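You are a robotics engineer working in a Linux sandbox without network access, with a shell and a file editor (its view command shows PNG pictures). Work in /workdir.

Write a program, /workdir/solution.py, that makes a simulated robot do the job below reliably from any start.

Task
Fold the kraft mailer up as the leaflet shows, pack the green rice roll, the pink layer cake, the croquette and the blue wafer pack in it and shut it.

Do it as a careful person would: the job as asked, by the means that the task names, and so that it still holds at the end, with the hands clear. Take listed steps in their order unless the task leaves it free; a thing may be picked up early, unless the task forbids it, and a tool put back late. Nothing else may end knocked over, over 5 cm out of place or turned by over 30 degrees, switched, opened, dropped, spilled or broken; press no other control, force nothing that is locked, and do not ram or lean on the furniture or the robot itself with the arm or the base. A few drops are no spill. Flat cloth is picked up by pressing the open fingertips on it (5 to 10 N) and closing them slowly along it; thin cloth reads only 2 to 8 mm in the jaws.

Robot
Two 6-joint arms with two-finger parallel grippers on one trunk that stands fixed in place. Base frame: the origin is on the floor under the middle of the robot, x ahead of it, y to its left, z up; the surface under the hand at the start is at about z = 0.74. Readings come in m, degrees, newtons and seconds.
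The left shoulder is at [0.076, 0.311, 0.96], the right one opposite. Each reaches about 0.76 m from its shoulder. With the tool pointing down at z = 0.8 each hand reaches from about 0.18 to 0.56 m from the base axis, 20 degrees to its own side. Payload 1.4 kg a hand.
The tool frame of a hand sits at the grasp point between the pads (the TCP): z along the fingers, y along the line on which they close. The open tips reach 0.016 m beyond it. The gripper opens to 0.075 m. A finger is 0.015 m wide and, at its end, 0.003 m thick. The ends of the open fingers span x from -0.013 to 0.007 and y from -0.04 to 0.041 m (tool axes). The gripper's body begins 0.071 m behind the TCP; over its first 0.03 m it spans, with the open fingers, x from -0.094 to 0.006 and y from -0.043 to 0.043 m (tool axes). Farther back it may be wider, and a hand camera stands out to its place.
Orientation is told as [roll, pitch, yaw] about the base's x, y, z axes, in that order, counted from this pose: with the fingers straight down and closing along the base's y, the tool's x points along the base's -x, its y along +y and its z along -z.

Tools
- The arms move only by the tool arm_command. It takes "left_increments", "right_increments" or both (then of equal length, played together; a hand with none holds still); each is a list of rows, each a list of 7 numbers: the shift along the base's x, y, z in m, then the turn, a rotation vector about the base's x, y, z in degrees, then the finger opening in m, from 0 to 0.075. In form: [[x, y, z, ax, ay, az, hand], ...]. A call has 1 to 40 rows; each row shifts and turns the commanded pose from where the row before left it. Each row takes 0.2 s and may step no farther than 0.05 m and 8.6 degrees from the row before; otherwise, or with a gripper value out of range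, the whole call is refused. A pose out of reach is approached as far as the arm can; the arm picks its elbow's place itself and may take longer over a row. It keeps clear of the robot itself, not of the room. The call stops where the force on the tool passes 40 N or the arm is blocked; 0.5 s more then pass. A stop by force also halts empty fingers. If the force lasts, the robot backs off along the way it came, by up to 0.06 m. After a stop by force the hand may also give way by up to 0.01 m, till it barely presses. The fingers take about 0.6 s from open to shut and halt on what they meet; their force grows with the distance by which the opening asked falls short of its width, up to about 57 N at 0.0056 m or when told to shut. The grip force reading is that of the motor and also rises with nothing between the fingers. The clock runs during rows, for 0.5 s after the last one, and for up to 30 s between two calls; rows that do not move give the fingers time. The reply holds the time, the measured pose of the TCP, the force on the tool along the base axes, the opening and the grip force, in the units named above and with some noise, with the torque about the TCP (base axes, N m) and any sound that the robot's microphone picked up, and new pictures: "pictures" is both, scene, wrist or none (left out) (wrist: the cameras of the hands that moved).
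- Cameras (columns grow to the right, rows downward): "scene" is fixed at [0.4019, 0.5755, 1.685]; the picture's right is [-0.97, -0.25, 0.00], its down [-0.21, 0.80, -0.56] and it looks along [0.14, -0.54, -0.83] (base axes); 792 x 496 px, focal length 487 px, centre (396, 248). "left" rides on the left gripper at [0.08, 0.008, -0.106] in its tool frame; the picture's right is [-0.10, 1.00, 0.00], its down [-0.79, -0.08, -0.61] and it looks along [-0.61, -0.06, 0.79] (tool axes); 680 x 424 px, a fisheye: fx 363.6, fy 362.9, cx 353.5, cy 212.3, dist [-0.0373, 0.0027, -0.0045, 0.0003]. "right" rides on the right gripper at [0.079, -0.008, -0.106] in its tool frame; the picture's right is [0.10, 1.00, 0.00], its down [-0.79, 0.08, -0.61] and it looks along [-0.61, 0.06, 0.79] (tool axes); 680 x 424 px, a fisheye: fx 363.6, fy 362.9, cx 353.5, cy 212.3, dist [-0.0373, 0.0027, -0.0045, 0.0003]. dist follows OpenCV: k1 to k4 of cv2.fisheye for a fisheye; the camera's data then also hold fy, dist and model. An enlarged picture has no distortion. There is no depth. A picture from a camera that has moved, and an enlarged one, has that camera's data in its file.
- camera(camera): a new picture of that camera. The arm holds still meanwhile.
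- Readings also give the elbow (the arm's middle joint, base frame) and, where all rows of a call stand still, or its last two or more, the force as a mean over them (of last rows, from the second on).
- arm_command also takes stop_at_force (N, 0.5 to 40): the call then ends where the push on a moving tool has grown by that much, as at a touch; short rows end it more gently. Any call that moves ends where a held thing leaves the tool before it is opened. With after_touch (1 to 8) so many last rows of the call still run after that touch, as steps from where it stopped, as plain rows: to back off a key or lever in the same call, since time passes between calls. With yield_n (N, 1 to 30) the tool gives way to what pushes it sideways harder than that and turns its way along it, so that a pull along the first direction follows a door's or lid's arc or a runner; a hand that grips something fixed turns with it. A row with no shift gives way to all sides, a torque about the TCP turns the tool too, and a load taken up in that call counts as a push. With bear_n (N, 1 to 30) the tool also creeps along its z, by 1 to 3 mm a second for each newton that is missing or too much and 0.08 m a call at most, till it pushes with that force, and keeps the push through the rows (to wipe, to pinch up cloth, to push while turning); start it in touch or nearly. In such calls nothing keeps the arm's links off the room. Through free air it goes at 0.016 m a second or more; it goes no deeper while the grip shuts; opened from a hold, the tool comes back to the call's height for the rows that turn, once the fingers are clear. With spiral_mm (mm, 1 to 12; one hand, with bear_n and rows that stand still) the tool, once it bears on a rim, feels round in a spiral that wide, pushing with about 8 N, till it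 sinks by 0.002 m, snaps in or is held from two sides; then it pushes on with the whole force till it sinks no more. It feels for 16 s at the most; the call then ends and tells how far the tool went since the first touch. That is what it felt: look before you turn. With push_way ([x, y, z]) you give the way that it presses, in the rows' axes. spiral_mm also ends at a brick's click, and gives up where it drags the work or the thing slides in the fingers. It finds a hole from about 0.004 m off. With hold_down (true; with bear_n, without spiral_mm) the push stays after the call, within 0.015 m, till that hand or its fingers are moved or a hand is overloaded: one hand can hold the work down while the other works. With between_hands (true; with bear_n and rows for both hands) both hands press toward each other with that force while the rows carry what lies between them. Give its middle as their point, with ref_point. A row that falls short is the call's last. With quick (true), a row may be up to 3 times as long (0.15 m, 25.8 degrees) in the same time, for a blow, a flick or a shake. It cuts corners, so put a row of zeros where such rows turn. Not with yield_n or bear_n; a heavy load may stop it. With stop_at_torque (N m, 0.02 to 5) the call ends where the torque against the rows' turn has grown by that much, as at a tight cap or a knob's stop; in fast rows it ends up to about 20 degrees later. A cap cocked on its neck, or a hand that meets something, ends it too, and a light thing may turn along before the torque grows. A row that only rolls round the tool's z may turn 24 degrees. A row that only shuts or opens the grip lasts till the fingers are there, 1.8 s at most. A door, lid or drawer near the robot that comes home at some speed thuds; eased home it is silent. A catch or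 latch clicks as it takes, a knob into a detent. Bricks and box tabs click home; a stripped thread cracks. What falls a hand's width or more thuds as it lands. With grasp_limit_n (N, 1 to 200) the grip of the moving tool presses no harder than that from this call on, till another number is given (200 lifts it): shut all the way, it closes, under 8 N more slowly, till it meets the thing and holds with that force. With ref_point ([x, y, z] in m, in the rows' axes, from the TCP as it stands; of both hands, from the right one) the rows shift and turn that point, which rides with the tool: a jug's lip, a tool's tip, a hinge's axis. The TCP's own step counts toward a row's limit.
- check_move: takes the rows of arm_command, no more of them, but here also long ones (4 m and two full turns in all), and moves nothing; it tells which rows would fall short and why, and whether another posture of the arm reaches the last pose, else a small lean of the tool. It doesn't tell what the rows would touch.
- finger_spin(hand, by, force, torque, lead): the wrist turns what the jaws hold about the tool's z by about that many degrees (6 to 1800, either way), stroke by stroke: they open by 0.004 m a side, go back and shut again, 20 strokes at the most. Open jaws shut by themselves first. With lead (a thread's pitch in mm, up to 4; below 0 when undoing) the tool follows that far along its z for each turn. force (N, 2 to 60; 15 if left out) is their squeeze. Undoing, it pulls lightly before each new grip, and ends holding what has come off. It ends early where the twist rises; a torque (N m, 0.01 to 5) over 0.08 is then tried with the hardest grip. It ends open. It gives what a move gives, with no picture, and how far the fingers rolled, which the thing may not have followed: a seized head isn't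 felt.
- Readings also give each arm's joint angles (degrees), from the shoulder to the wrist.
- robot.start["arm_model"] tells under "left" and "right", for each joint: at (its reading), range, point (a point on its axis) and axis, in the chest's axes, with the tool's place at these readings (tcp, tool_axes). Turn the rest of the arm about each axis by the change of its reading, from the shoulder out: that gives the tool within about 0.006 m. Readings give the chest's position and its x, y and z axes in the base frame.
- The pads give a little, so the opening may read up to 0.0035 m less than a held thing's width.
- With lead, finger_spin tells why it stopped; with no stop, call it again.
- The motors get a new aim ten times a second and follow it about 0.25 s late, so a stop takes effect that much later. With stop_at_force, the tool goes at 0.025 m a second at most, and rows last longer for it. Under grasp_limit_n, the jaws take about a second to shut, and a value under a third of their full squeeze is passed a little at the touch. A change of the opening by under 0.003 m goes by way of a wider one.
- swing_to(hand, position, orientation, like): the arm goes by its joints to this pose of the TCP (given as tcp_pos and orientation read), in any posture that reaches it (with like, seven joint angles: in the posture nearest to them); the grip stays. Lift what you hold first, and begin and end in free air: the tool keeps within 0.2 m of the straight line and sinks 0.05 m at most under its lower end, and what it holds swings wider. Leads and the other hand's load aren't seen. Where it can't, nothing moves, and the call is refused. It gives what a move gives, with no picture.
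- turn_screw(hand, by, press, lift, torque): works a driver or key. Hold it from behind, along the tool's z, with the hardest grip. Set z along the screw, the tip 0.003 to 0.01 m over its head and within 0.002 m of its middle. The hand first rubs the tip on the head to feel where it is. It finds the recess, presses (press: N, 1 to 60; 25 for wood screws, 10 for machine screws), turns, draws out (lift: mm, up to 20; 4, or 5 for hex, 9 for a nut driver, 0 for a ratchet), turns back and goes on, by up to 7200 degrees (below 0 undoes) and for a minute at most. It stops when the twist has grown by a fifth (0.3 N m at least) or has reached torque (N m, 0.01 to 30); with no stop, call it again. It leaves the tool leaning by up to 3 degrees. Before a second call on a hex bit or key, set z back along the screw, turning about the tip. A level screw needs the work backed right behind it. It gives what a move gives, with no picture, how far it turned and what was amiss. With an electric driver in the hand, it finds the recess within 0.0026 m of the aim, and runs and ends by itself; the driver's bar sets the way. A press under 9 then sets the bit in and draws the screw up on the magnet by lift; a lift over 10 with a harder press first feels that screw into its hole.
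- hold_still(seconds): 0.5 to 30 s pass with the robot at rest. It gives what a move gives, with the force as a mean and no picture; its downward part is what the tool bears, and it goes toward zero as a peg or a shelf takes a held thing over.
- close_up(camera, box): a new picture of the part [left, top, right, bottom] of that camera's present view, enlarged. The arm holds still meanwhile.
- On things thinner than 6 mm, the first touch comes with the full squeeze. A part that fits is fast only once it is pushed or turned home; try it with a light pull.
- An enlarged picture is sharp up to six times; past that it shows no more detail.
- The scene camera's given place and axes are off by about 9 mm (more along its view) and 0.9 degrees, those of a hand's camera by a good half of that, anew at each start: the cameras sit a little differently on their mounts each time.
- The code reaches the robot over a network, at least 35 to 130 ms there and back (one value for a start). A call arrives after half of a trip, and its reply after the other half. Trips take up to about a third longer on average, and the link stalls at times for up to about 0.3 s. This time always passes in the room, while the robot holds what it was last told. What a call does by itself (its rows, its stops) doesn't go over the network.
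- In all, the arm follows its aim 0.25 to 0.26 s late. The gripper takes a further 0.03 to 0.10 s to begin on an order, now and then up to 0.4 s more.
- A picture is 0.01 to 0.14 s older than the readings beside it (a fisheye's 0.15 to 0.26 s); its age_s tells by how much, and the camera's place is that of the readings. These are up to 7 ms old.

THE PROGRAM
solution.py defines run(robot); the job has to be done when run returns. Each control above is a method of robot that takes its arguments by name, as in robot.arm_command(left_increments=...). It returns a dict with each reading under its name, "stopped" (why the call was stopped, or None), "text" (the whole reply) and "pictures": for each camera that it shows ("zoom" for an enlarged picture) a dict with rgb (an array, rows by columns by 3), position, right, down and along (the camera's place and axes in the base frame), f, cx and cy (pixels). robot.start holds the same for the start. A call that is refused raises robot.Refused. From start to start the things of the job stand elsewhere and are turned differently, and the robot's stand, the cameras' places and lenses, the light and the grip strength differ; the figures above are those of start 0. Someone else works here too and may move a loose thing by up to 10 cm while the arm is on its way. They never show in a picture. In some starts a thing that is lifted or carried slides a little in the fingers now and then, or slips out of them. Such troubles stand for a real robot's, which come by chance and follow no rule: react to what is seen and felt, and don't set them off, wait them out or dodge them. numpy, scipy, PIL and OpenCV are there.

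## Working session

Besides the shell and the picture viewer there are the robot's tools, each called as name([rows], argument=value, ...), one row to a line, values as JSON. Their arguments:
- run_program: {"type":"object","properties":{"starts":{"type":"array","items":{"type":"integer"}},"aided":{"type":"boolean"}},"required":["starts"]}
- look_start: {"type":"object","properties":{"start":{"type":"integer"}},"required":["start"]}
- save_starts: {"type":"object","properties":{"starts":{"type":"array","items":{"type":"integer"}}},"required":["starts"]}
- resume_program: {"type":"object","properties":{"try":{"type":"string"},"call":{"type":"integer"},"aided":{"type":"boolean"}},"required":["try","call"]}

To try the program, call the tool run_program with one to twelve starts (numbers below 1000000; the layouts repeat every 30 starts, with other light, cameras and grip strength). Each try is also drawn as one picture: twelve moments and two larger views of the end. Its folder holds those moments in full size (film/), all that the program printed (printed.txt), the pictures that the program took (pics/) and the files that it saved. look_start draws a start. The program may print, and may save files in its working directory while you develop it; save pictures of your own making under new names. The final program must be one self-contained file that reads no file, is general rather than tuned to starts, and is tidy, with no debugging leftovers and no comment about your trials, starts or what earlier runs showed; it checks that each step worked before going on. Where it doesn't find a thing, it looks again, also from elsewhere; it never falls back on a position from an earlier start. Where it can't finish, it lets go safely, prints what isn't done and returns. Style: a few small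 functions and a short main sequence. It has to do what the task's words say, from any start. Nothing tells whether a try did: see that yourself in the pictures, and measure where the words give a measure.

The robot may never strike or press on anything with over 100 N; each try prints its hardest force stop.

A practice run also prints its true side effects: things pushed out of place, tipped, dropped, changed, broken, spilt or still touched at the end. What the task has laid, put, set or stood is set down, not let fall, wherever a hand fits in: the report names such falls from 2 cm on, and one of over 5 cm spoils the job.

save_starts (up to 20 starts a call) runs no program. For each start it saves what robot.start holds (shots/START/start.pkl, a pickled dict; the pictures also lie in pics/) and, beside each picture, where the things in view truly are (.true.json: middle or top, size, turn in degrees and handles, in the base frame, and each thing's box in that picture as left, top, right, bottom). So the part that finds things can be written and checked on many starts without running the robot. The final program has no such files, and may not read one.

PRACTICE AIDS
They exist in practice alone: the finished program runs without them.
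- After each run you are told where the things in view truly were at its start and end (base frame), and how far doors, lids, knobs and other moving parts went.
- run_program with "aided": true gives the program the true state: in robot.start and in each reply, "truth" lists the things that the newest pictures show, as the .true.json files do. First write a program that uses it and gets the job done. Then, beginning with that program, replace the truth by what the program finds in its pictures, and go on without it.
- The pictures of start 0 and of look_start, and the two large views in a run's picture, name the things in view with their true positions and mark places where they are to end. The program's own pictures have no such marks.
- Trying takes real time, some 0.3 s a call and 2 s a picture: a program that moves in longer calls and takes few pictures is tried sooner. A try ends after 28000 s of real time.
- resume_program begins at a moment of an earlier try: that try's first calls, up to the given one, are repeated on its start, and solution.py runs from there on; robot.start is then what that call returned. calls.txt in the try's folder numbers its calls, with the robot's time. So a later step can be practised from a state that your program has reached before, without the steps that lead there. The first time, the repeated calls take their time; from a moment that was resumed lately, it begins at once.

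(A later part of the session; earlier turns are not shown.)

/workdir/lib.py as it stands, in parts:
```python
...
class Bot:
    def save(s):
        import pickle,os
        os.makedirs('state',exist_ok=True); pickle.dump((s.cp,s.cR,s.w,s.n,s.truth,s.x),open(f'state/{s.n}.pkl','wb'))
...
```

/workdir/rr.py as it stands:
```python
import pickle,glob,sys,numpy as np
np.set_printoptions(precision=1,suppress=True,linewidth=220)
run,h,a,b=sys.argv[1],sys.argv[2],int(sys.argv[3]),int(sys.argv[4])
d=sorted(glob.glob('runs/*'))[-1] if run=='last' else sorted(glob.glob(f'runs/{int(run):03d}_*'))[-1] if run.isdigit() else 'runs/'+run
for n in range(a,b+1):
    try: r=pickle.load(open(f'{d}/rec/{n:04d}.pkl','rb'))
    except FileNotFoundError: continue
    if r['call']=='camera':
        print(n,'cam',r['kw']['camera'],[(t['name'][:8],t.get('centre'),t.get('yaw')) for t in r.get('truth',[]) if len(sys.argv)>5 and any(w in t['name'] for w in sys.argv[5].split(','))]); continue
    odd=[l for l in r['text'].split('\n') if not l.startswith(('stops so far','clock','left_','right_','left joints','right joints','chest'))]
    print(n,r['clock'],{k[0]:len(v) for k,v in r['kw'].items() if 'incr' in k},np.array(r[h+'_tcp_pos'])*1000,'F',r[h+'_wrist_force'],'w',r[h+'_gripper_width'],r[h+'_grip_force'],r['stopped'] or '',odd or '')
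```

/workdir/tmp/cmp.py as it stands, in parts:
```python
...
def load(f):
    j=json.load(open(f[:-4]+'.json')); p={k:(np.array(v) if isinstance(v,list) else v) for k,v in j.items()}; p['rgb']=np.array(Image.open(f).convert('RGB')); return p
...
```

```bash
cd /workdir; cat src/d_rig.py src/k_main.py dev.py build.py
```

```text
# ---------------------------------------------------------------- moving

class Hand:
    """One arm's readings and the pose that it was last told."""
    LAG = np.radians([0.18, 0.45, 0.42, 0.35, 0.22, 0.22])
    STIFFNESS = np.array([80.0, 80.0, 80.0, 40.0, 12.0, 15.0])
    push = np.zeros(3)
    astray = False

    def __init__(self, name, belief, reply):
        self.name, self.belief, self.chain = name, belief, belief.chains[name]
        self.sense = np.zeros(6)
        self.read(reply)
        self.told_opening = float(np.clip(self.opening, 0, 0.075))
        self.settle()

    def read(self, reply):
        self.q = np.radians(reply[self.name + '_joint angles'])[Chain.JOINTS]
        self.tcp = np.array(reply[self.name + '_tcp_pos'])
        self.tool = Rotation.from_euler('xyz', reply[self.name + '_orientation'], degrees=True).as_matrix() @ DOWN
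        self.force = np.array(reply[self.name + '_wrist_force'])  #D
        self.opening, self.squeeze = reply[self.name + '_gripper_width'], reply[self.name + '_grip_force']

    def settle(self):
        """Take it that the arm has been told to stay where it is."""
        self.told, self.push = (self.tcp, self.tool), np.zeros(3)
        self.aim = self.pose()
        self.aim_q = self.q + self.belief.joint_error(self.name, self.posture())

    def take_back(self, rows, metres, degrees):
        """The first of these last rows fell short by so much and the others were not played. Returns the way lost."""
        goal, (p, R) = self.told[0], self.told
        for row in np.array(rows)[:0:-1]:
            p, R = p - row[:3], turn(-np.radians(row[3:6])) @ R
        self.settle()
        self.astray = True
        self.told = p - metres * unit(rows[0][:3]), turn(-np.radians(degrees) * unit(rows[0][3:6])) @ R
        return np.linalg.norm(goal - self.told[0])

    def posture(self):
        return np.array([self.q, self.sense])

    def pose(self):
        """Where the point between the fingertips truly is, and the tool's axes."""
        R, t = self.belief.correction(self.name, self.posture())
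        return R @ (self.tcp + TIP * self.tool[:, 2]) + t, R @ self.tool

    def reaches(self, tip, R, stretch=0.495):
        """Whether the arm takes this pose with some play left in its joints and the wrist no farther out than so."""
        q, miss = self.chain.inverse(tip - TIP * R[:, 2], R, self.chain.zero)
        points = self.chain.forward(q)[2]
        spare = np.minimum(q - self.chain.limits[:, 0], self.chain.limits[:, 1] - q).min()
        return miss < 1e-3 and spare > 0.07 and np.linalg.norm(points[3] - points[1]) < stretch

    def within_reach(self, tip, R, stretch=0.475):
        """These axes, leaned towards the shoulder as far as the arm needs to reach tip with a bent elbow."""
        across = np.cross(UP, self.chain.points[1] - tip)
        leaned = (spin(across, lean) @ R for lean in range(0, 66, 3))
        return next((axes for axes in leaned if self.reaches(tip, axes, stretch)), R)

    def steer(self, tip, R, push):
        """The TCP pose to ask for so that the fingertips truly come to tip and push there with a force."""
        q, miss = self.chain.inverse(tip - TIP * R[:, 2], R, self.aim_q)
        if miss > 0.08:
            raise Failed(f'the {self.name} hand cannot reach where it is needed')
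        self.sense = np.clip(self.sense + (q - self.aim_q) / np.radians(0.25), -1, 1)
        self.aim, self.aim_q, self.push = (tip, R), q, push
        self.miss = miss  #D
        lean = push @ self.chain.jacobian(q, tip)[:3] / self.STIFFNESS
        q = q - self.belief.joint_error(self.name, np.array([q, self.sense])) + self.sense * self.LAG + lean
        return self.chain.forward(np.clip(q, *self.chain.limits.T))[:2]

    def row(self, tip, R, opening, push):
        """The row of arm_command that takes the hand there from where it was last told to be."""
        p, R = self.steer(tip, R, push)
        shift, angle = p - self.told[0], np.degrees(rotvec(R @ self.told[1].T))
        cut = min(1.0, 0.049 / (np.linalg.norm(shift) + 1e-9), 8.5 / (np.linalg.norm(angle) + 1e-9))
        self.told = (self.told[0] + cut * shift, turn(np.radians(cut * angle)) @ self.told[1])
        self.told_opening = float(np.clip(opening, 0, 0.075))
        return [*map(float, cut * shift), *map(float, cut * angle), self.told_opening]


class Rig:
    """The robot, moved by where its fingertips are truly to go."""
    clicks = 0
    moving = False

    def __init__(self, robot):
        self.robot = robot
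        start = robot.start
        self.belief = Belief({h: Chain(start['arm_model'][h], np.array(start['chest position'])) for h in HANDS})
        self.hands = {h: Hand(h, self.belief, start) for h in HANDS}
        self.gains = {camera: white_balance(picture) for camera, picture in start['pictures'].items()}
        self.holds, self.packed, self.strokes_back = {}, set(), []
        self.room = (-0.3, 0.3)
        self.lid_hand, self.front_hand = HANDS

    def station(self, half, reach):
        """The x, y and bearing of the place nearest the robot's middle that has so much free table to each side."""
        right, left = self.room
        half = min(half, (left - right) / 2)
        y = np.clip(0.0, right + half, left - half)
        return reach - y * y, y, 95 * y

    def wait(self, seconds):
        self.take(self.robot.hold_still(seconds=seconds))
        self.moving = False

    def take(self, reply):
        for hand in self.hands.values():
            hand.read(reply)
        self.reply = reply  #D
        self.clicks += sum(line.count('click') for line in reply['text'].split('\n') if line.startswith('heard'))
        return reply

    def picture(self, camera):
        """A new picture, taken with the arms at rest since a picture is older than the readings beside it."""
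        if self.moving:
            self.wait(0.5)
        picture = dict(self.robot.camera(camera=camera)['pictures'][camera], camera=camera)
        picture['rgb'] = np.clip(picture['rgb'] * self.gains[camera] + 0.5, 0, 255).astype(np.uint8)
        if camera in HANDS:
            picture['posture'] = self.hands[camera].posture()
        return picture

    def plan(self, goals, speed, turning):
        """The rows, played together, that lead each named hand straight to its (tip, axes, opening, push)."""
        legs, count = {}, 1
        for name, goal in goals.items():
            hand = self.hands[name]
            tip, R, opening, push = (*goal, np.zeros(3))[:4]
            tip, R = hand.aim[0] if tip is None else tip, hand.aim[1] if R is None else R
            swing = rotvec(R @ hand.aim[1].T)
            shift = tip - TIP * R[:, 2] - hand.aim[0] + TIP * hand.aim[1][:, 2]
            count = max(count, np.linalg.norm(shift) / speed, np.degrees(np.linalg.norm(swing)) / turning,
                        np.linalg.norm(push - hand.push) / 5.0)
            legs[name] = (*hand.aim, hand.told_opening, hand.push, tip, swing,
                          hand.told_opening if opening is None else opening, push)
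        return [{name: self.hands[name].row(tip0 + s * (tip - tip0), turn(s * swing) @ R0,
                                            opening0 + s * (opening - opening0), push0 + s * (push - push0))
                 for name, (tip0, R0, opening0, push0, tip, swing, opening, push) in legs.items()}
                for s in np.linspace(0, 1, 1 + int(np.ceil(count - 1e-6)))[1:]]

    def move(self, paths, speed=0.03, turning=7.5, rest=0, **options):
        """Lead each named hand through its list of (tip, axes, opening, push); None keeps what it had.

        The lists are played together. speed and turning are the most for one row.
        """
        rows, legs, before = [], [], {name: dict(vars(self.hands[name])) for name in paths}
        try:
            for k in range(max(len(path) for path in paths.values())):
                rows += self.plan({name: path[min(k, len(path) - 1)] for name, path in paths.items()}, speed, turning)
                legs += [k] * (len(rows) - len(legs))
        except Failed:
            for name in paths:
                vars(self.hands[name]).update(before[name])
            raise
        rows += [{name: [0.0] * 6 + row[6:] for name, row in rows[-1].items()}] * rest
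        self.moving = True
        for first in range(0, len(rows), 40):
            chunk = {name + '_increments': [row[name] for row in rows[first:first + 40]] for name in paths}
            reply = self.take(self.robot.arm_command(**chunk, pictures='none', **options))
            short = re.findall(r'(left|right) hand out of reach.*?row (\d+).*?short by ([\d.]+) m and ([\d.]+)', reply['text'])
            if not reply['stopped'] and not short:
                continue
            last = first + int(re.search(r'row (\d+)|$', reply['stopped'] or 'row ' + short[0][1]).group(1) or 1) - 1
            leg = legs[min(last, len(legs) - 1)]
            for name in paths:
                self.hands[name].told_opening = rows[last][name][6]
            if reply['stopped']:
                for hand in self.hands.values():
                    hand.settle()
                if 'left the tool' not in reply['stopped']:
                    raise Failed('a hand was stopped on its way')
            else:
                leg, lost = leg + 1, {name: (float(m), float(degrees)) for name, _, m, degrees in short}
                off = max(self.hands[name].take_back([row[name] for row in rows[last:]], *lost.get(name, (0, 0)))
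                          for name in paths)
                if leg > legs[-1]:
                    if off > 0.035:
                        raise Failed('a hand could not get to where it is needed')
                    return
            return self.move({name: path[min(leg, len(path) - 1):] for name, path in paths.items()},
                             speed, turning, rest, **options)

    def travel(self, goals):
        """Go straight through free air to a (tip, axes, opening) each, turning the way that the joints allow."""
        paths = {}
        for name, (tip, R, opening) in goals.items():
            hand = self.hands[name]
            q = hand.chain.inverse(tip - TIP * R[:, 2], R, hand.chain.zero)[0]
            count = 1 + int(np.abs(q - hand.aim_q).max() / np.radians(60))
            paths[name] = [(hand.aim[0] + s * (tip - hand.aim[0]), hand.chain.forward(hand.aim_q + s * (q - hand.aim_q))[1],
                            opening) for s in np.arange(1, count) / count] + [(tip, R, opening)]
        self.move(paths, speed=0.045)

    def look(self, *cameras, mm=2.0, unsure=(), guesses=(), lost=False):
        """Bring the belief up to date with new pictures, and return the mailer as it now is."""
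        self.belief.loosen(mm, mm / 2)
        self.belief.update([self.picture(camera) for camera in cameras], unsure, guesses, lost)
        return self.belief.card()

    def park(self, *names, x=0.36):
        """Raise hands beside the mailer, with their cameras on it."""
        y = self.belief.card().origin[1]
        self.travel({name: (np.array([x, y + SIDE[name] * 0.25, 0.95]), tool_axes(UP, SIDE[name] * LEFT), 0.075)
                     for name in names})
        for name in names:
            if self.hands[name].astray:
                self.reset(self.hands[name])

    def reset(self, hand):
        """Give an arm its pose outright, since after a row that fell short its aim is only roughly known."""
        angles = Rotation.from_matrix(hand.told[1] @ DOWN).as_euler('xyz', degrees=True)
        self.take(self.robot.swing_to(hand=hand.name, position=hand.told[0].tolist(), orientation=angles.tolist(),
                                      like=np.insert(np.degrees(hand.q), 2, 0.0).tolist()))
        hand.astray = False

    def press_on(self, name, point, axes, force):
        """Set a hand's shut fingertips down on a point and keep them pressing there."""
        self.travel({name: (point + UP * 0.1, axes, 0.0)})
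        self.move({name: [(point + UP * 0.012, None, None)]}, speed=0.045)
        self.move({name: [(point - UP * 0.006, None, None)]}, speed=0.004)
        self.move({name: [(point, None, None, -force * UP)]})

    def lift_off(self, name, height=0.1):
        tip = self.hands[name].pose()[0]
        self.move({name: [(tip, None, None), (tip + UP * height, None, None)]}, speed=0.04)

    def riding(self, name, panel):
        """A function that gives, for any state of the mailer, the hand's pose if it keeps its place on a panel."""
        card, k, (tip, axes) = self.belief.card(), NAMES.index(panel), self.hands[name].aim
        tip, axes = (tip - card.t[k]) @ card.R[k], card.R[k].T @ axes
        return lambda card: (card.R[k] @ tip + card.t[k], card.R[k] @ axes, 0.0)


# ---------------------------------------------------------------- the job

STEPS = (look_round, lay_out, crease_front, raise_back, turn_round, raise_front, first_ears, second_ears, first_side,
         second_side, centre_box, pack, clear_lanes, return_trays, right_wing, left_wing, tuck_in, shut_lid)


def let_go(rig):
    """Open both hands, draw them back and up, and see how the mailer stands."""
    troubles = Failed, rig.robot.Refused
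    for name, hand in rig.hands.items():
        tip, axes = hand.pose()
        back = np.clip(0.93 - tip[2], 0, 0.08)
        with suppress(*troubles):
            rig.move({name: [(tip, axes, max(hand.opening, 0.012) + 0.012)]}, grasp_limit_n=200, rest=2)
            rig.move({name: [(tip + back * (0.4 * UP - axes[:, 2]), None, None)]}, speed=0.015)
    rig.holds.clear()
    for name in HANDS:
        with suppress(*troubles):
            rig.park(name)
    card = rig.belief.card()
    unrolled = [side for side in 'LR' if card.angle['inner ' + side] < 75]
    loose = [crease for crease in CREASES if crease.startswith(('front', 'back') if unrolled else ('lid', 'tuck', 'wing'))]
    guesses = [dict(zip(side_creases(side), angles)) for side in unrolled for angles in (SPRUNG, (90, 90, 90))]
    for crease in loose:
        rig.belief.doubt(crease, 4)
    rig.look(*HANDS, 'scene', mm=8, unsure=loose, guesses=guesses, lost=True)


def attempt(rig, step):
    """Do a step, letting go and starting it afresh if it goes wrong. Returns what was wrong in the end, or None."""
    for _ in range(5):
        try:
            return step(rig)
        except (Failed, rig.robot.Refused) as error:
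            trouble = error
            log('RETRY', step.__name__, error)  #D
            let_go(rig)
    return trouble


def run(robot):
    rig = Rig(robot)
    for k, step in enumerate(STEPS):
        trouble = attempt(rig, step)
        if trouble:
            print(f'Stopped: {trouble}. Not done:', ', '.join(s.__name__.replace('_', ' ') for s in STEPS[k:]))
            return
    print('The mailer is folded, packed and shut.')
"""loads the parts of the program into one namespace"""
import glob as _g
for _f in sorted(_g.glob('/workdir/src/*.py')):
    exec(compile(open(_f).read(),_f,'exec'),globals())
np.set_printoptions(precision=1,suppress=True,linewidth=220)
def tag(r,name,key=None):
    p=dict(r['pictures'][key or name],camera=name)
    if name in HANDS: p['q']=np.radians(r[name+'_joint angles'])[Chain.JOINTS]
    return p
def toolR(o): return Rotation.from_euler('xyz',o,degrees=True).as_matrix()@DOWN
def overlay(bel,pic,trace=True):
    im=pic['rgb'].copy(); cam,_=bel.camera(pic); card=bel.card()
    P,_,_=card.rim(); d=P-cam['position']; L=np.linalg.norm(d,axis=1)
    vis=card.hit(cam['position'],d/L[:,None])[1]>L-0.003
    for a in project(cam,P[vis&(d@cam['along']>0.02)]): cv2.circle(im,(int(a[0]),int(a[1])),1,(255,0,0),-1)
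    if trace and (getattr(bel,'trace',None) or {}).get(pic['camera']):
        for a,g in zip(*bel.trace[pic['camera']][1:]): cv2.circle(im,(int(a[0]),int(a[1])),1,(0,255,0) if g else (255,255,0),-1)
    return im
import pickle,os,time
from PIL import Image
class Proxy:
    """counts calls, keeps replies and the truth, saves the state for resuming"""
    def __init__(s,robot): s.r=robot; s.start=robot.start; s.n=0; s.truth={}; s.seen={}; s.Refused=robot.Refused; s.rig=None; s.note(robot.start)
    def note(s,r):
        if r.get('pictures') and r.get('truth'):
            s.seen={t['name'].replace('kraft mailer ',''):t for t in r['truth']}; s.truth.update(s.seen)
    def __getattr__(s,k):
        if k.startswith('__'): raise AttributeError(k)
        def f(**kw):
            r=getattr(s.r,k)(**kw); s.n+=1; s.note(r)
            os.makedirs('rec',exist_ok=True); pickle.dump(dict(r,call=k,kw=kw),open(f'rec/{s.n:04d}.pkl','wb'))
            odd=[l for l in r['text'].split('\n') if not l.startswith(('stops so far','clock','left_','right_','left joints','right joints','chest'))]
            if k not in('camera','close_up') and ([l for l in odd if not l.startswith('hardest press')] or r['stopped']): log('  !',s.n,(r['stopped'] or '')[:90],' | '.join(l for l in odd if not l.startswith(('hardest press','stopped in')))[:130])
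            return r
        return f
def checkpoint(rig,name=''):
    px=rig.robot; rig.robot=None; os.makedirs('ck',exist_ok=True)
    pickle.dump((rig,px.n,px.truth),open(f'ck/{px.n}.pkl','wb')); rig.robot=px
    if name: print('== ck',px.n,name,'t=%.0f'%rig.reply['clock'])
def begin(robot,resume=None):
    px=Proxy(robot)
    if resume:
        rig,px.n,px.truth=pickle.load(open(_g.glob(f'/workdir/runs/{resume[0]:03d}_*/ck/{resume[1]}.pkl')[0],'rb')); rig.robot=px
        return rig
    return Rig(px)
def short(n): return ''.join(w[0] for w in n.split())
TRUE={'front wall':'front','back wall':'back','lid':'lid','tuck flap':'tuck'}
for _s,_S in (('left','L'),('right','R')):
    for _a,_b in (('front ear','front ear'),('back ear','back ear'),('outer wall','outer'),('wall top','top'),('inner wall','inner'),('lid wing','wing')): TRUE[f'{_s} {_a}']=f'{_b} {_S}'
def ang(rig):
    s=rig.robot.seen; m=s.get('kraft mailer',{})
    print('    T',m.get('centre'),m.get('yaw'),m.get('tilt'),{TRUE[n]:t['now'] for n,t in s.items() if 'now' in t and abs(t['now'])>0.5})
def adopt(rig,place=False):
    """copy the true crease angles (and place) into the belief"""
    b=rig.belief
    for n,t in rig.robot.seen.items():
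        if 'now' in t: b.expect(TRUE[n],t['now'],0.3)
def hold(card,yaw,*tilts):
    """tool down with the camera towards azimuth yaw of the box frame, then tilted about box axes"""
    R=spin(UP,yaw-180)@DOWN
    for ax,d in tilts: R=spin({'u':[1,0,0],'v':[0,1,0],'z':UP}[ax],d)@R
    return card.axes@R
def say(rig,h,tag=''):
    H=rig.hands[h]; c=rig.belief.card(); p,R=H.pose()
    print(rig.robot.n,tag,h[0],'tip',c.local(p),'aim',c.local(H.aim[0]),'rot',np.degrees(rotvec(R@H.aim[1].T))@c.axes,'F',H.force@c.axes,'w %.1f'%(1000*H.opening),'MISS %.3f'%H.miss if getattr(H,'miss',0)>1e-3 else '')
def see(rig,cam,use=True):
    p=rig.picture(cam); rig.belief.trace=None
    if use=='truth': adopt(rig)
    n=rig.belief.update(p) if use else 0
    os.makedirs('ov',exist_ok=True); Image.fromarray(overlay(rig.belief,p)).save(f'ov/{rig.robot.n:04d}_{cam}.png'); checkpoint(rig)
    return p
def quickstart(robot):
    rig=begin(robot); b=rig.belief; m=rig.robot.truth['kraft mailer']
    b.x[54:57]=[*m['centre'][:2],np.radians(m['yaw'])]; b.loosen(1,0.3)
    b.update(dict(robot.start['pictures']['scene'],camera='scene'))
    rig.move({h:[(np.array([0.36,s*0.16,0.9]),spin(UP,-s*35)@DOWN,0.075)] for h,s in (('left',1),('right',-1))},rest=1)
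    for h in HANDS:
        p=rig.picture(h); H=rig.hands[h]
        print(h,b.calibrate_mount(p,H.tcp,H.tool,H.opening),b.update(p))
    return rig
def zoom(rig,h,side=0,half=30):
    H=rig.hands[h]; x=353.5+side*(H.opening/2+0.0016)/0.142*363+(-6 if h=='left' else 6); y=170
    return rig.robot.close_up(camera=h,box=[int(x-half*1.6),int(y-half),int(x+half*1.6),int(y+half)])
def retruth(rig,cam):
    """look, and put the card where the truth says (mm rounding only)"""
    see(rig,cam,False); adopt(rig); ang(rig)
def line(rig,h,*names,tag=''):
    H=rig.hands[h]; c=rig.belief.card(); p,R=H.pose(); s=rig.robot.seen; inv={v:k for k,v in TRUE.items()}; m=s.get('kraft mailer',{})
    print(rig.robot.n,tag,c.local(p),'F',(H.force@c.axes).round(),[s.get(inv[n],{}).get('now') for n in names],m.get('centre'),m.get('yaw'))
def reach(rig,h,tip,R):
    H=rig.hands[h]; q,m=H.chain.inverse(tip-TIP*R[:,2],R,H.aim_q); _,_,P,_=H.chain.forward(q)
    return 'miss %.3f q %s wrist-dist %.3f'%(m,np.degrees(q).round(),np.linalg.norm(P[3]-P[1]))
_move=Rig.move
def _ckmove(self,*a,**k):
    if isinstance(self.robot,Proxy) and hasattr(self,'reply'): checkpoint(self)
    return _move(self,*a,**k)
Rig.move=_ckmove
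_picture=Rig.picture
def _ckpicture(self,*a,**k):
    if isinstance(self.robot,Proxy) and hasattr(self,'reply'): checkpoint(self)
    return _picture(self,*a,**k)
Rig.picture=_ckpicture
def est(rig): c=rig.belief.card(); print('    E',c.origin[:2]*1000,round(c.yaw,1),{k:round(v) for k,v in c.angle.items() if abs(v)>2})
def park(rig,name): rig.travel({name:(np.array([0.36,SIDE[name]*0.25,0.95]),tool_axes(UP,SIDE[name]*LEFT),0.075)})

# ---- harness for whole runs
import traceback
def log(*a):
    with open('log.txt','a') as f: print(*a,file=f)
def state(rig):
    c=rig.belief.card(); s=rig.robot.seen; m=s.get('kraft mailer'); out=[]
    out.append('E(%.0f,%.0f,%.0f)'%(*c.origin[:2]*1000,c.yaw))
    if m: out.append('T-E(%.0f,%.0f,%.0f)'%(*(np.array(m['centre'][:2])-c.origin[:2])*1000,wrap(m['yaw']-c.yaw))+(' tilt%s'%m['tilt'] if m.get('tilt') else ''))
    T={TRUE[n]:t['now'] for n,t in s.items() if 'now' in t}; last=rig.__dict__.setdefault('last',{})
    for n in CREASES:
        t=T.get(n); e=c.angle[n]
        if t is not None and (abs(t-last.get(n,0))>2.5 or abs(t-e)>7): out.append('%s %.0f/%.0f'%(short(n) if ' ' in n else n,t,e)); last[n]=t
    return ' '.join(out)
_update=Belief.update
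CUR=[None]
def _logupdate(self,pictures,unsure=(),guesses=(),lost=False):
    self.trace={}; rig=CUR[0]
    if rig is not None:
        os.makedirs('bp',exist_ok=True); pickle.dump((self,pictures,unsure,rig.robot.truth),open(f'bp/{rig.robot.n:04d}.pkl','wb'))
    _update(self,pictures,unsure,guesses,lost)
    if rig is not None:
        a,b,j=self.overlap; ov='%.2f'%a+('>%.2f JUMP '%b+str({k:round(v) for k,v in zip(['x','y','yaw']+CREASES,j*([1000]*2+[57.3]*17)) if v}) if j.any() else '')
        os.makedirs('ov',exist_ok=True); ns=[]
        for p in pictures:
            t=self.trace.get(p['camera']); ns.append(p['camera'][0]+str(int(t[2].sum()) if t else 0))
            Image.fromarray(overlay(self,p)).save(f'ov/{rig.robot.n:04d}_{p["camera"]}.jpg',quality=88)
        log(rig.robot.n,*ns,ov,state(rig))
Belief.update=_logupdate
PEEK=[True]
def peek(rig,name,*more):
    if not PEEK[0]: return
    T={}
    if more and str(more[0]) in('back','rolled'):
        for h in HANDS: rig.picture(h); T.update(rig.robot.seen)
    p=rig.picture('scene'); H=rig.hands[name]; c=rig.belief.card(); rig.robot.seen={**T,**rig.robot.seen}
    if T: more=(*more[:-1],'B',T.get('back wall',{}).get('now'),'Fr',T.get('front wall',{}).get('now'),more[-1])
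    os.makedirs('ov',exist_ok=True); Image.fromarray(overlay(rig.belief,p,False)).save(f'ov/{rig.robot.n:04d}_peek.jpg',quality=88)
    log(rig.robot.n,'peek',state(rig),'| tip',c.local(H.pose()[0]).round(),'aim',c.local(H.aim[0]).round(),'F',(H.force@c.axes).round(),*more)
_steer=Hand.steer
def _logsteer(self,*a):
    r=_steer(self,*a)
    if self.miss>0.003 and CUR[0] is not None and getattr(self,'told_miss',None)!=CUR[0].robot.n:
        self.told_miss=CUR[0].robot.n; log('  MISS',CUR[0].robot.n,self.name,'%.3f'%self.miss,np.degrees(self.aim_q).round())
    return r
Hand.steer=_logsteer
def whole(robot,resume=None,last=None,peeks=True,first=None):
    """resume=(run,start,step name)"""
    PEEK[0]=peeks; names=[s.__name__ for s in STEPS]; at=first; first=0
    if resume:
        px=Proxy(robot); rig,px.n,px.truth=pickle.load(open(_g.glob(f'/workdir/runs/{resume[0]:03d}_start{resume[1]}/ck/{resume[2]}.pkl')[0],'rb')); rig.robot=px; first=names.index(at or resume[2])
    if resume and resume[2] in('left_wing','tuck_in','shut_lid'): rig.holds['right']='lid'
    if resume: pass
    else: rig=begin(robot)
    CUR[0]=rig
    for step in STEPS[first:names.index(last)+1 if last else None]:
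        px=rig.robot; rig.robot=None; os.makedirs('ck',exist_ok=True); pickle.dump((rig,px.n,px.truth),open(f'ck/{step.__name__}.pkl','wb')); rig.robot=px
        log('==',step.__name__,px.n)
        try:
            e=attempt(rig,step)
            if e: log('FAILED',e); print('FAILED',step.__name__,e); return
        except Exception: log(traceback.format_exc()); print('ERROR',step.__name__,traceback.format_exc()[-300:]); return
    log('== end',rig.robot.n); print('DONE')
Rig.move=_move; Rig.picture=_picture
def pickonly(robot):
    """only find, coax and pick the snacks, and lay them on the blank"""
    global place,in_box
    rig=begin(robot); CUR[0]=rig
    look_round(rig)
    done=set()
    def place(rig,s):
        p=np.array([0.36+0.05*(s.u>0),SIDE[s.hand]*0.09,0.79]); R=tool_axes(UP,SIDE[s.hand]*LEFT)
        rig.travel({s.hand:(p,R,None)}); ok=holds(rig,s); log('HELD',s.name,ok,rig.hands[s.hand].opening)
        if ok: done.add(s.name)
        set_down(rig,s,p-UP*0.042)
    in_box=lambda rig,sight:False
    for tries in range(4):
        for s in SNACKS:
            if s.name not in done:
                try: pack_one(rig,s,tries)
                except Failed as e: log('RETRY',e)
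    log('== end',rig.robot.n,len(done)); print('DONE',len(done))
def angs(rig,name,tag=''):
    """log the true angles that matter to a side wall"""
    if not PEEK[0]: return
    T={}
    for h in (*HANDS,'scene'): rig.picture(h); T.update(rig.robot.seen)
    A={TRUE[n]:t['now'] for n,t in T.items() if 'now' in t}; L=LETTER[name]; H=rig.hands[name]; c=rig.belief.card(); m=T.get('kraft mailer',{})
    log(rig.robot.n,tag,{short(k) if ' ' in k else k:A.get(k) for k in ('back','front','back ear '+L,'front ear '+L,*side_creases(L))},'tilt',m.get('tilt'),'tip',c.local(H.pose()[0]).round(),'aim',c.local(H.aim[0]).round(),'F',(H.force@c.axes).round(),'w %.1f'%(H.opening*1000))
def tru(rig,name,tag,*creases):
    """log these true angles and the hand's place"""
    T={}
    for h in (*HANDS,'scene'): rig.picture(h); T.update(rig.robot.seen)
    A={TRUE[n]:t['now'] for n,t in T.items() if 'now' in t}; H=rig.hands[name]; c=rig.belief.card(); m=T.get('kraft mailer',{})
    log(rig.robot.n,tag,{short(k) if ' ' in k else k:A.get(k) for k in creases},m.get('centre'),m.get('yaw'),m.get('tilt'),'tip',c.local(H.pose()[0]).round(),'aim',c.local(H.aim[0]).round(),'F',(H.force@c.axes).round())
def restore(robot,run,step):
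    px=Proxy(robot); st=int(os.getcwd().split('start')[-1]); PEEK[0]=False
    rig,px.n,px.truth=pickle.load(open(f'/workdir/runs/{run:03d}_start{st}/ck/{step}.pkl','rb')); rig.robot=px; CUR[0]=rig
    return rig,st
"""src/*.py -> solution.py without the development lines"""
import glob,re,ast,sys
parts=[]
for f in sorted(glob.glob('/workdir/src/*.py')):
    parts.append('\n'.join(l for l in open(f).read().split('\n') if not l.rstrip().endswith('#D')).strip('\n'))
s='\n\n\n'.join(parts)+'\n'
s=re.sub(r'\n{4,}','\n\n\n',s); ast.parse(s)
assert 'peek(' not in s and not re.search(r'(?<![.\w])log\(',s)
out=sys.argv[1] if sys.argv[1:] else '/workdir/solution.py'
open(out,'w').write(s); print(len(s.split('\n')),'lines; longest',max(map(len,s.split('\n'))))
```

```bash
cd /workdir; sed -n 1,110p src/g_walls.py; grep -E "RETRY|force|  !" runs/138_start358/log.txt | cut -c1-220; grep -h -A1 "^== left_wing" runs/13[48]_*/log.txt | grep -v '^==\|^--' | cut -c1-150
```

```text
# ---------------------------------------------------------------- front and back wall

class Hinge:
    """Places and directions about a crease whose flap points `out` when flat and `up` when folded square."""

    def __init__(self, point, out, up=UP):
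        self.point, self.out, self.up = point, out, up

    def way(self, degrees):
        return self.out * np.cos(np.radians(degrees)) + self.up * np.sin(np.radians(degrees))

    def at(self, degrees, lever, behind=0.0):
        """The place so many mm from the crease along a flap at this angle, and so many behind the flap."""
        return self.point + (lever * self.way(degrees) + behind * self.way(degrees - 90)) / 1000


def scoop(rig, name, hinge, length, angle):
    """Catch the edge of a flap that lies flat with one finger's pad, and raise the flap by an angle.

    A try that slips off still leaves the edge a little off the table, so that the next one gets under it.
    """
    hand, gap, force = rig.hands[name], 0.066, 5.0

    def pad(point, lean, push=np.zeros(3)):
        axes = tool_axes(leaning(hinge.out, lean), np.cross(UP, hinge.out) * SIDE[name])
        return point - hinge.way(-lean) * gap / 2, axes, gap, push

    def beside(off, z, lean, forward=0.0, down=0.0):
        return pad(hinge.at(0, length + off, -z), lean, -forward * hinge.out - down * UP)

    def catch(lean):
        return [beside(off, z, lean, forward, down) for off, z, forward, down in (
            (9, 10, 0, 0), (9, 5, 0, 0), (9, 1, 0, 0), (9, -1, 0, 2), (6, -1, 2, 3), (2, -1, 4, 3), (-2, -1, force, 3),
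            (-2, -1, force, 3), (0, -1, force, 2), (0, -1, force, 0))]

    rig.move({name: [beside(12, 80, 5), beside(12, 12, 5)]}, speed=0.045)
    rig.move({name: [beside(12, z, 4, down=down) for z, down in ((5, 0), (1, 0), (-1, 2), (-1, 4), (-1, 6))]})
    log('table felt', round(1000 * (hand.pose()[0] - hand.aim[0])[2], 1))  #D
    hinge = Hinge(hinge.point + UP * (hand.pose()[0] - hand.aim[0])[2], hinge.out)
    rig.move({name: catch(4) + [beside(0, 1, 4, force), beside(0, 3, 4, force), beside(0, 3, 4), beside(12, 4, 4)]})
    for lean in (4, 4, 2, 2, 6, 6, 4, 4):
        rig.move({name: catch(lean)})
        before = hand.pose()[0] + hinge.way(-lean) * gap / 2
        rig.move({name: [beside(0, z, lean + more, force) for z, more in ((1, 0), (3, 0), (4, 5), (5, 12), (6, 18))]})
        flown = (before - hand.pose()[0] - hinge.way(-lean - 18) * gap / 2) @ hinge.out
        log('scoop', round(1000 * flown), 'at', round(1000 * (before - hinge.at(0, length)) @ hinge.out), round(1000 * (before - hinge.point)[2]))  #D
        if flown < 0.009:
            break
        rig.move({name: [beside(0, 12, lean)]})
    first = np.degrees(10 / length)
    rig.move({name: [pad(hinge.at(first, length), 38, -force * hinge.out)]
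              + [pad(hinge.at(a, length - 15), 38, hinge.way(a + 90) * 150 / length - forward * hinge.out)
                 for a, forward in zip(np.linspace(2 * first, angle, 5), (force, 4, 2, 2, 2))]}, speed=0.02)
    rig.wait(3)
    rig.move({name: [pad(hinge.at(angle - 15, length - 15), 38), pad(hinge.at(angle - 20, length + 25), 38)]})


def sweep(rig, name, hinge, stations, speed=0.025):
    """Push a wall round its crease with the shut fingers, through stations of angle, lever and lean."""
    path = []
    for a, b in zip(stations, stations[1:]):
        for angle, lever, lean in np.linspace(a, b, 2 + int(abs(b[0] - a[0]) / 10))[bool(path):]:
            axes = tool_axes(leaning(hinge.out, lean), np.cross(UP, hinge.out) * SIDE[name])
            push = hinge.way(angle + 90) * np.interp(angle, [20, 60, 135], [0, 130, 190]) / lever
            path.append((hinge.at(angle, lever, 3), axes, 0.0, push))
    rig.move({name: path}, speed=speed)


class Hold:
    """One hand's pinch on a panel, by which it bends that panel's creases and holds or moves the whole box.

    The point and the directions of the wrist and of the hand camera are given in the flat blank.
    """

    def __init__(self, rig, name, panel, point, wrist, camera, clear=70):
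        self.rig, self.name, self.panel, self.clear = rig, name, panel, clear
        self.point, self.wrist, self.camera = np.r_[point, 0.0][:3], unit([*wrist, 0]), unit([*camera, 0])

    def pose(self, card, off=0.0):
        R = card.R[NAMES.index(self.panel)]
        return card.on(self.panel, *(self.point + off * self.wrist)), tool_axes(R @ self.wrist, R @ self.camera)

    def held(self):
        return self.rig.holds.get(self.name) == self.panel

    def take(self):
        """Pinch the panel, unless the hand has it already."""
        rig, name = self.rig, self.name
        if not self.held():
            rig.travel({name: (*self.pose(rig.belief.card(), self.clear), 0.04)})
            card = rig.look(name)
            tip, axes = self.pose(card)
            rig.move({name: [(*self.pose(card, self.clear), 0.04), (tip, axes, 0.04)]}, speed=0.02)
            log('take', name, self.panel, 1000 * (rig.hands[name].pose()[0] - tip) @ axes)  #D
            if (tip - rig.hands[name].pose()[0]) @ axes[:, 2] > 0.01:
                raise Failed(f'the {name} fingers landed on an edge')
            rig.move({name: [(None, None, 0.02), (None, None, 0.01), (None, None, 0.0)]}, rest=2)
            if rig.hands[name].opening < 0.00055:
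                raise Failed(f'the {name} hand missed the panel that it was to pinch')
            rig.holds[name] = self.panel
        return self

    def lead(self, end, lift=0.0, force=3.0):
        """Move the hand as its panel moves when the mailer goes over to another state."""
        belief, pose = self.rig.belief, self.rig.riding(self.name, self.panel)
        path = [(*pose(Card(state)), -force * UP) for state in np.linspace(belief.x[belief.CARD], end, 7)]
        if lift:
            tip = path[-1][0]
  ! 137 stopped in row 10 (right hand): the force on the tool passed its limit at 40 N (the readin 
RETRY raise_front a hand was stopped on its way
  ! 239  heard: click, click
  ! 260  heard: click, click
428 l92 0.25 E(453,6,-92) T-E(6,-5,-1) lid -3/0 wR 172/172
453 l78 0.17 E(435,6,-96) T-E(-6,1,-0) lid -2/0 wR 172/172
390 l147 0.28 E(419,1,-91) T-E(-0,-3,-2) wR 172/172
437 l69 0.52 E(442,-6,-89) T-E(5,1,-4) lid -3/0 wR 172/172
417 l110 0.58 E(430,9,-86) T-E(-17,4,-3) lid -3/2 wR 172/172
445 l126 0.40 E(431,-51,270) T-E(-5,5,-5) lid -3/2 wR 172/172
454 l87 0.67 E(421,8,-91) T-E(2,14,1) lid -3/1 beR 90/100 wR 172/173
399 l105 0.15 E(431,5,-92) T-E(-11,17,-1) feR 90/86 wR 172/172
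414 l108 0.40 E(439,4,-85) T-E(-6,10,-5) beR 90/100 wR 172/172
479 l145 0.60 E(435,10,-88) T-E(-5,6,-3) beR 90/98 wR 172/172
421 l113 0.24 E(472,19,-85) T-E(-11,14,-3) beR 90/93 wR 172/172
484 l123 0.41 E(446,3,-89) T-E(-11,8,-3) wR 172/172
478 l108 0.59 E(434,2,-88) T-E(-1,13,0) feR 90/85 wR 172/172
497 l144 0.74 E(431,7,-86) T-E(-2,6,-3) beR 90/101 wR 172/172
473 l110 0.31 E(428,9,-98) T-E(-9,10,-1) feR 90/85 wR 172/172
380 l71 0.32>0.32 JUMP {'x': 8, 'y': 10, 'yaw': 2} E(440,11,274) T-E(-15,7,-6) feR 90/93 wR 172/172
429 l139 0.61 E(446,-23,-90) T-E(-3,2,-1) feR 90/92 wR 172/172
444 l116 0.18 E(419,2,-92) T-E(-4,3,-5) wR 172/172
484 l99 0.24 E(452,4,-88) T-E(-10,8,-4) lid -3/-0 wR 172/172
446 l104 0.19 E(440,-6,-88) T-E(-25,12,-4) lid -4/0 wR 172/172
409 l113 0.78 E(437,3,-84) T-E(-10,4,-5) lid -2/1 feR 90/94 wR 172/172
432 l107 0.38>0.38 JUMP {'y': 15} E(459,15,-89) T-E(-13,-6,-4) lid -2/3 wR 172/172
408 l97 0.06 E(438,-1,-87) T-E(5,7,-2) beR 90/101 wR 172/172
```

```bash
cd /workdir; for d in runs/13[48]_*; do echo $d $(sed -n '/^== right_wing/,/^== tuck_in/p' $d/log.txt | grep -o 'T-E([^)]*)' | tr '\n' ' ') $(grep -A1 '^== tuck_in' $d/log.txt | tail -1 | cut -c1-110); done
```

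```text
runs/134_start330 T-E(8,-9,-1) T-E(7,-8,-1) T-E(7,-9,-1) T-E(6,-5,-1) 436 l148 r105 0.99 E(455,8,-93) T-E(6,-6,-0) tilt1 lid 42/44 wL 88/88
runs/134_start331
runs/134_start332 T-E(-7,-5,-1) T-E(-6,-6,0) T-E(-6,-6,-1) T-E(-6,1,-0) 461 l95 r114 0.99 E(441,9,-98) T-E(-7,-5,-0) lid 42/43 wL 88/88
runs/134_start333 T-E(1,-7,-2) T-E(-0,-7,-2) T-E(0,-7,-1) T-E(-0,-3,-2) 398 l154 r107 0.95>0.97 JUMP {'tuck': -7} E(424,-1,-94) T-E(1,-4,-1) lid 44/45 wL 88/88
runs/134_start335 T-E(6,-2,-0) T-E(5,-2,-0) T-E(7,-2,-0) T-E(5,1,-4) 445 l211 r125 0.88>0.95 JUMP {'tuck': -13} E(450,-6,-94) T-E(7,4,1) tilt3 lid 43/46 tuck -1/-12 wL 88/88
runs/134_start337 T-E(-13,2,0) T-E(-14,2,1) T-E(-13,2,0) T-E(-17,4,-3) 425 l221 r104 0.88>0.95 JUMP {'tuck': -13} E(435,8,-90) T-E(-15,8,1) tilt3 lid 40/44 tuck 0/-12 wL 88/88
runs/134_start338 T-E(2,-5,-1) T-E(2,-5,-1) T-E(2,-6,-0) T-E(-5,5,-5) 453 l191 r105 0.91>0.95 JUMP {'tuck': -8} E(431,-41,265) T-E(-0,-2,-0) tilt3 lid 40/44 tuck 0/-9 wL 87/88
runs/134_start339 T-E(2,10,2) T-E(1,11,2) T-E(2,11,2) T-E(2,14,1) 462 l217 r130 0.99 E(429,9,-93) T-E(0,13,2) lid 40/41 wL 88/88
runs/134_start340 T-E(-5,9,1) T-E(-5,9,2) T-E(-5,9,1) T-E(-11,17,-1) 407 l183 r121 0.99 E(435,10,-96) T-E(-3,15,2) tilt2 lid 44/43 wL 88/88
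runs/134_start341 T-E(3,5,1) T-E(3,4,2) T-E(2,4,0) T-E(-6,10,-5) 422 l188 r120 0.96 E(440,8,-90) T-E(3,10,1) tilt3 lid 41/43 wL 88/88
runs/134_start342 T-E(0,0,-0) T-E(-1,1,-0) T-E(-1,1,1) T-E(-5,6,-3) 487 l180 r118 0.98 E(435,16,-91) T-E(-3,4,1) tilt2 lid 42/44 wL 88/88
runs/134_start346 T-E(-4,6,1) T-E(-6,6,2) T-E(-5,5,1) T-E(-11,14,-3) 429 l170 r106 0.98 E(473,27,-90) T-E(-7,11,3) tilt4 lid 42/43 wL 88/88
runs/138_start347 T-E(-5,2,-0) T-E(-6,3,0) T-E(-6,3,1) T-E(-11,8,-3) 492 l213 r126 0.99 E(452,8,-94) T-E(-7,5,2) tilt2 lid 42/43 wL 88/88
runs/138_start351 T-E(-1,9,1) T-E(-4,9,1) T-E(-2,9,0) T-E(-1,13,0) 486 l219 r86 0.98 E(440,5,-91) T-E(-5,12,3) tilt2 lid 41/42 wL 88/88
runs/138_start352 T-E(3,2,1) T-E(1,3,1) T-E(2,3,-0) T-E(-2,6,-3) 505 l221 r112 0.97 E(433,8,-89) T-E(1,8,1) tilt2 lid 44/43 wL 88/88
runs/138_start353 T-E(-8,-1,1) T-E(-9,-1,1) T-E(-8,-2,0) T-E(-9,10,-1) 481 l227 r121 0.96>0.97 JUMP {'tuck': -5} E(441,12,-102) T-E(-9,2,0) tilt1 lid 40/41 tuck -6/-7 wL 88/88
runs/138_start354 T-E(-4,8,1) T-E(-6,8,2) T-E(-4,9,1) T-E(-15,7,-6) 388 l177 r140 0.93 E(437,12,267) T-E(-5,9,1) tilt3 lid 43/43 wL -1/88
runs/138_start357 T-E(-3,-2,-0) T-E(-4,-2,0) T-E(-3,-2,-0) T-E(-3,2,-1) 437 l209 r108 0.99 E(453,-20,-92) T-E(-2,-0,0) tilt1 lid 42/42 wL 88/88
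runs/138_start358 T-E(-0,-9,-2) T-E(-1,-10,-2) T-E(-1,-9,-2) T-E(-4,3,-5) 452 l128 r122 0.98 E(431,8,-99) T-E(-1,-6,-1) tilt1 lid 41/42 tuck -6/2 wL 88/88
runs/138_start359 T-E(-3,4,1) T-E(-3,3,1) T-E(-2,4,1) T-E(-10,8,-4) 492 l191 r117 0.98 E(454,9,-93) T-E(-1,8,2) tilt3 lid 42/43 wL 88/88
runs/138_start361 T-E(-18,5,1) T-E(-17,5,1) T-E(-17,6,1) T-E(-25,12,-4) 454 l163 r123 0.98 E(442,1,-93) T-E(-16,9,1) tilt3 lid 42/44 wL 88/88
runs/138_start364 T-E(-3,-0,1) T-E(-6,1,-1) T-E(-5,1,1) T-E(-10,4,-5) 417 l207 r112 0.98 E(442,6,-90) T-E(-6,4,1) tilt4 lid 44/44 wL 88/88 oR 90/97 tR 89/90
runs/138_start372 T-E(-2,2,2) T-E(-3,3,1) T-E(-2,3,1) T-E(-13,-6,-4) 440 l153 r115 0.87>0.96 JUMP {'tuck': -15} E(454,6,-94) T-E(-3,5,0) tilt1 lid 41/44 tuck 0/-14 wL 88/88
runs/138_start375 T-E(6,1,1) T-E(5,1,1) T-E(6,1,1) T-E(5,7,-2) 416 l196 r122 0.99 E(446,2,-91) T-E(7,7,1) tilt2 lid 44/44 wL 88/88
```

```bash
cd /workdir; ls runs/138_start354/pics | tail -32 | tr '\n' ' '; python - <<'E'
from PIL import Image
import glob
fs=[('runs/138_start354/ov/0380_left.jpg')]+[sorted(glob.glob(f'runs/138_start{s}/ov/{n:04d}_left.jpg'))[0] for s,n in ((361,446),(372,432))]
import pickle
raw=[pickle.load(open(f'runs/138_start{s}/rec/{n:04d}.pkl','rb'))['pictures']['left']['rgb'] for s,n in ((354,380),(361,446),(372,432))]
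W=Image.new('RGB',(3*600,2*750))
for i,(f,r) in enumerate(zip(fs,raw)):
    W.paste(Image.open(f).crop((230,0,470,300)).resize((600,750),Image.BICUBIC),(600*i,0))
    W.paste(Image.fromarray(r).point(lambda v:min(255,int(255*(v/255)**0.6))).crop((230,0,470,300)).resize((600,750),Image.BICUBIC),(600*i,750))
W.save('tmp/v.png')
E
python rr.py 138_start354 left 378 385 2>&1 | cut -c1-200
```

```text
415_right.json 415_right.png 423_left.json 423_left.png 430_left.json 430_left.png 431_right.json 431_right.png 453_left.json 453_left.png 454_right.json 454_right.png 458_left.json 458_left.png 459_right.json 459_right.png 464_left.json 464_left.png 465_right.json 465_right.png 468_left.json 468_left.png 471_left.json 471_left.png 477_right.json 477_right.png 485_left.json 485_left.png 486_right.json 486_right.png 487_scene.json 487_scene.png 378 618.5 {'l': 9} [484.  155.3 952.7] F [-6.0, -1.8, -2.4] w 0.0303 0.1  
379 619.6 {} [484.1 155.7 952.9] F [-1.8, 0.0, 0.1] w 0.0303 0.1  
380 cam left []
381 621.8 {'l': 5} [489.9 155.6 880.3] F [-3.7, 0.7, 0.6] w 0.0 35.6  
382 624.4 {'l': 10} [445.2 106.1 883.7] F [0.7, 1.7, 0.6] w 0.0 35.0  
383 627.1 {'l': 10, 'r': 10} [408.  102.9 836.8] F [3.8, 0.2, -0.2] w 0.0 35.7  
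384 628.4 {'l': 3} [398.6 162.2 877.2] F [-0.6, -1.5, -2.8] w 0.0 34.7  
385 630.2 {'l': 6} [389.4 153.5 961.2] F [2.9, -1.5, 0.0] w 0.0 35.4  
```

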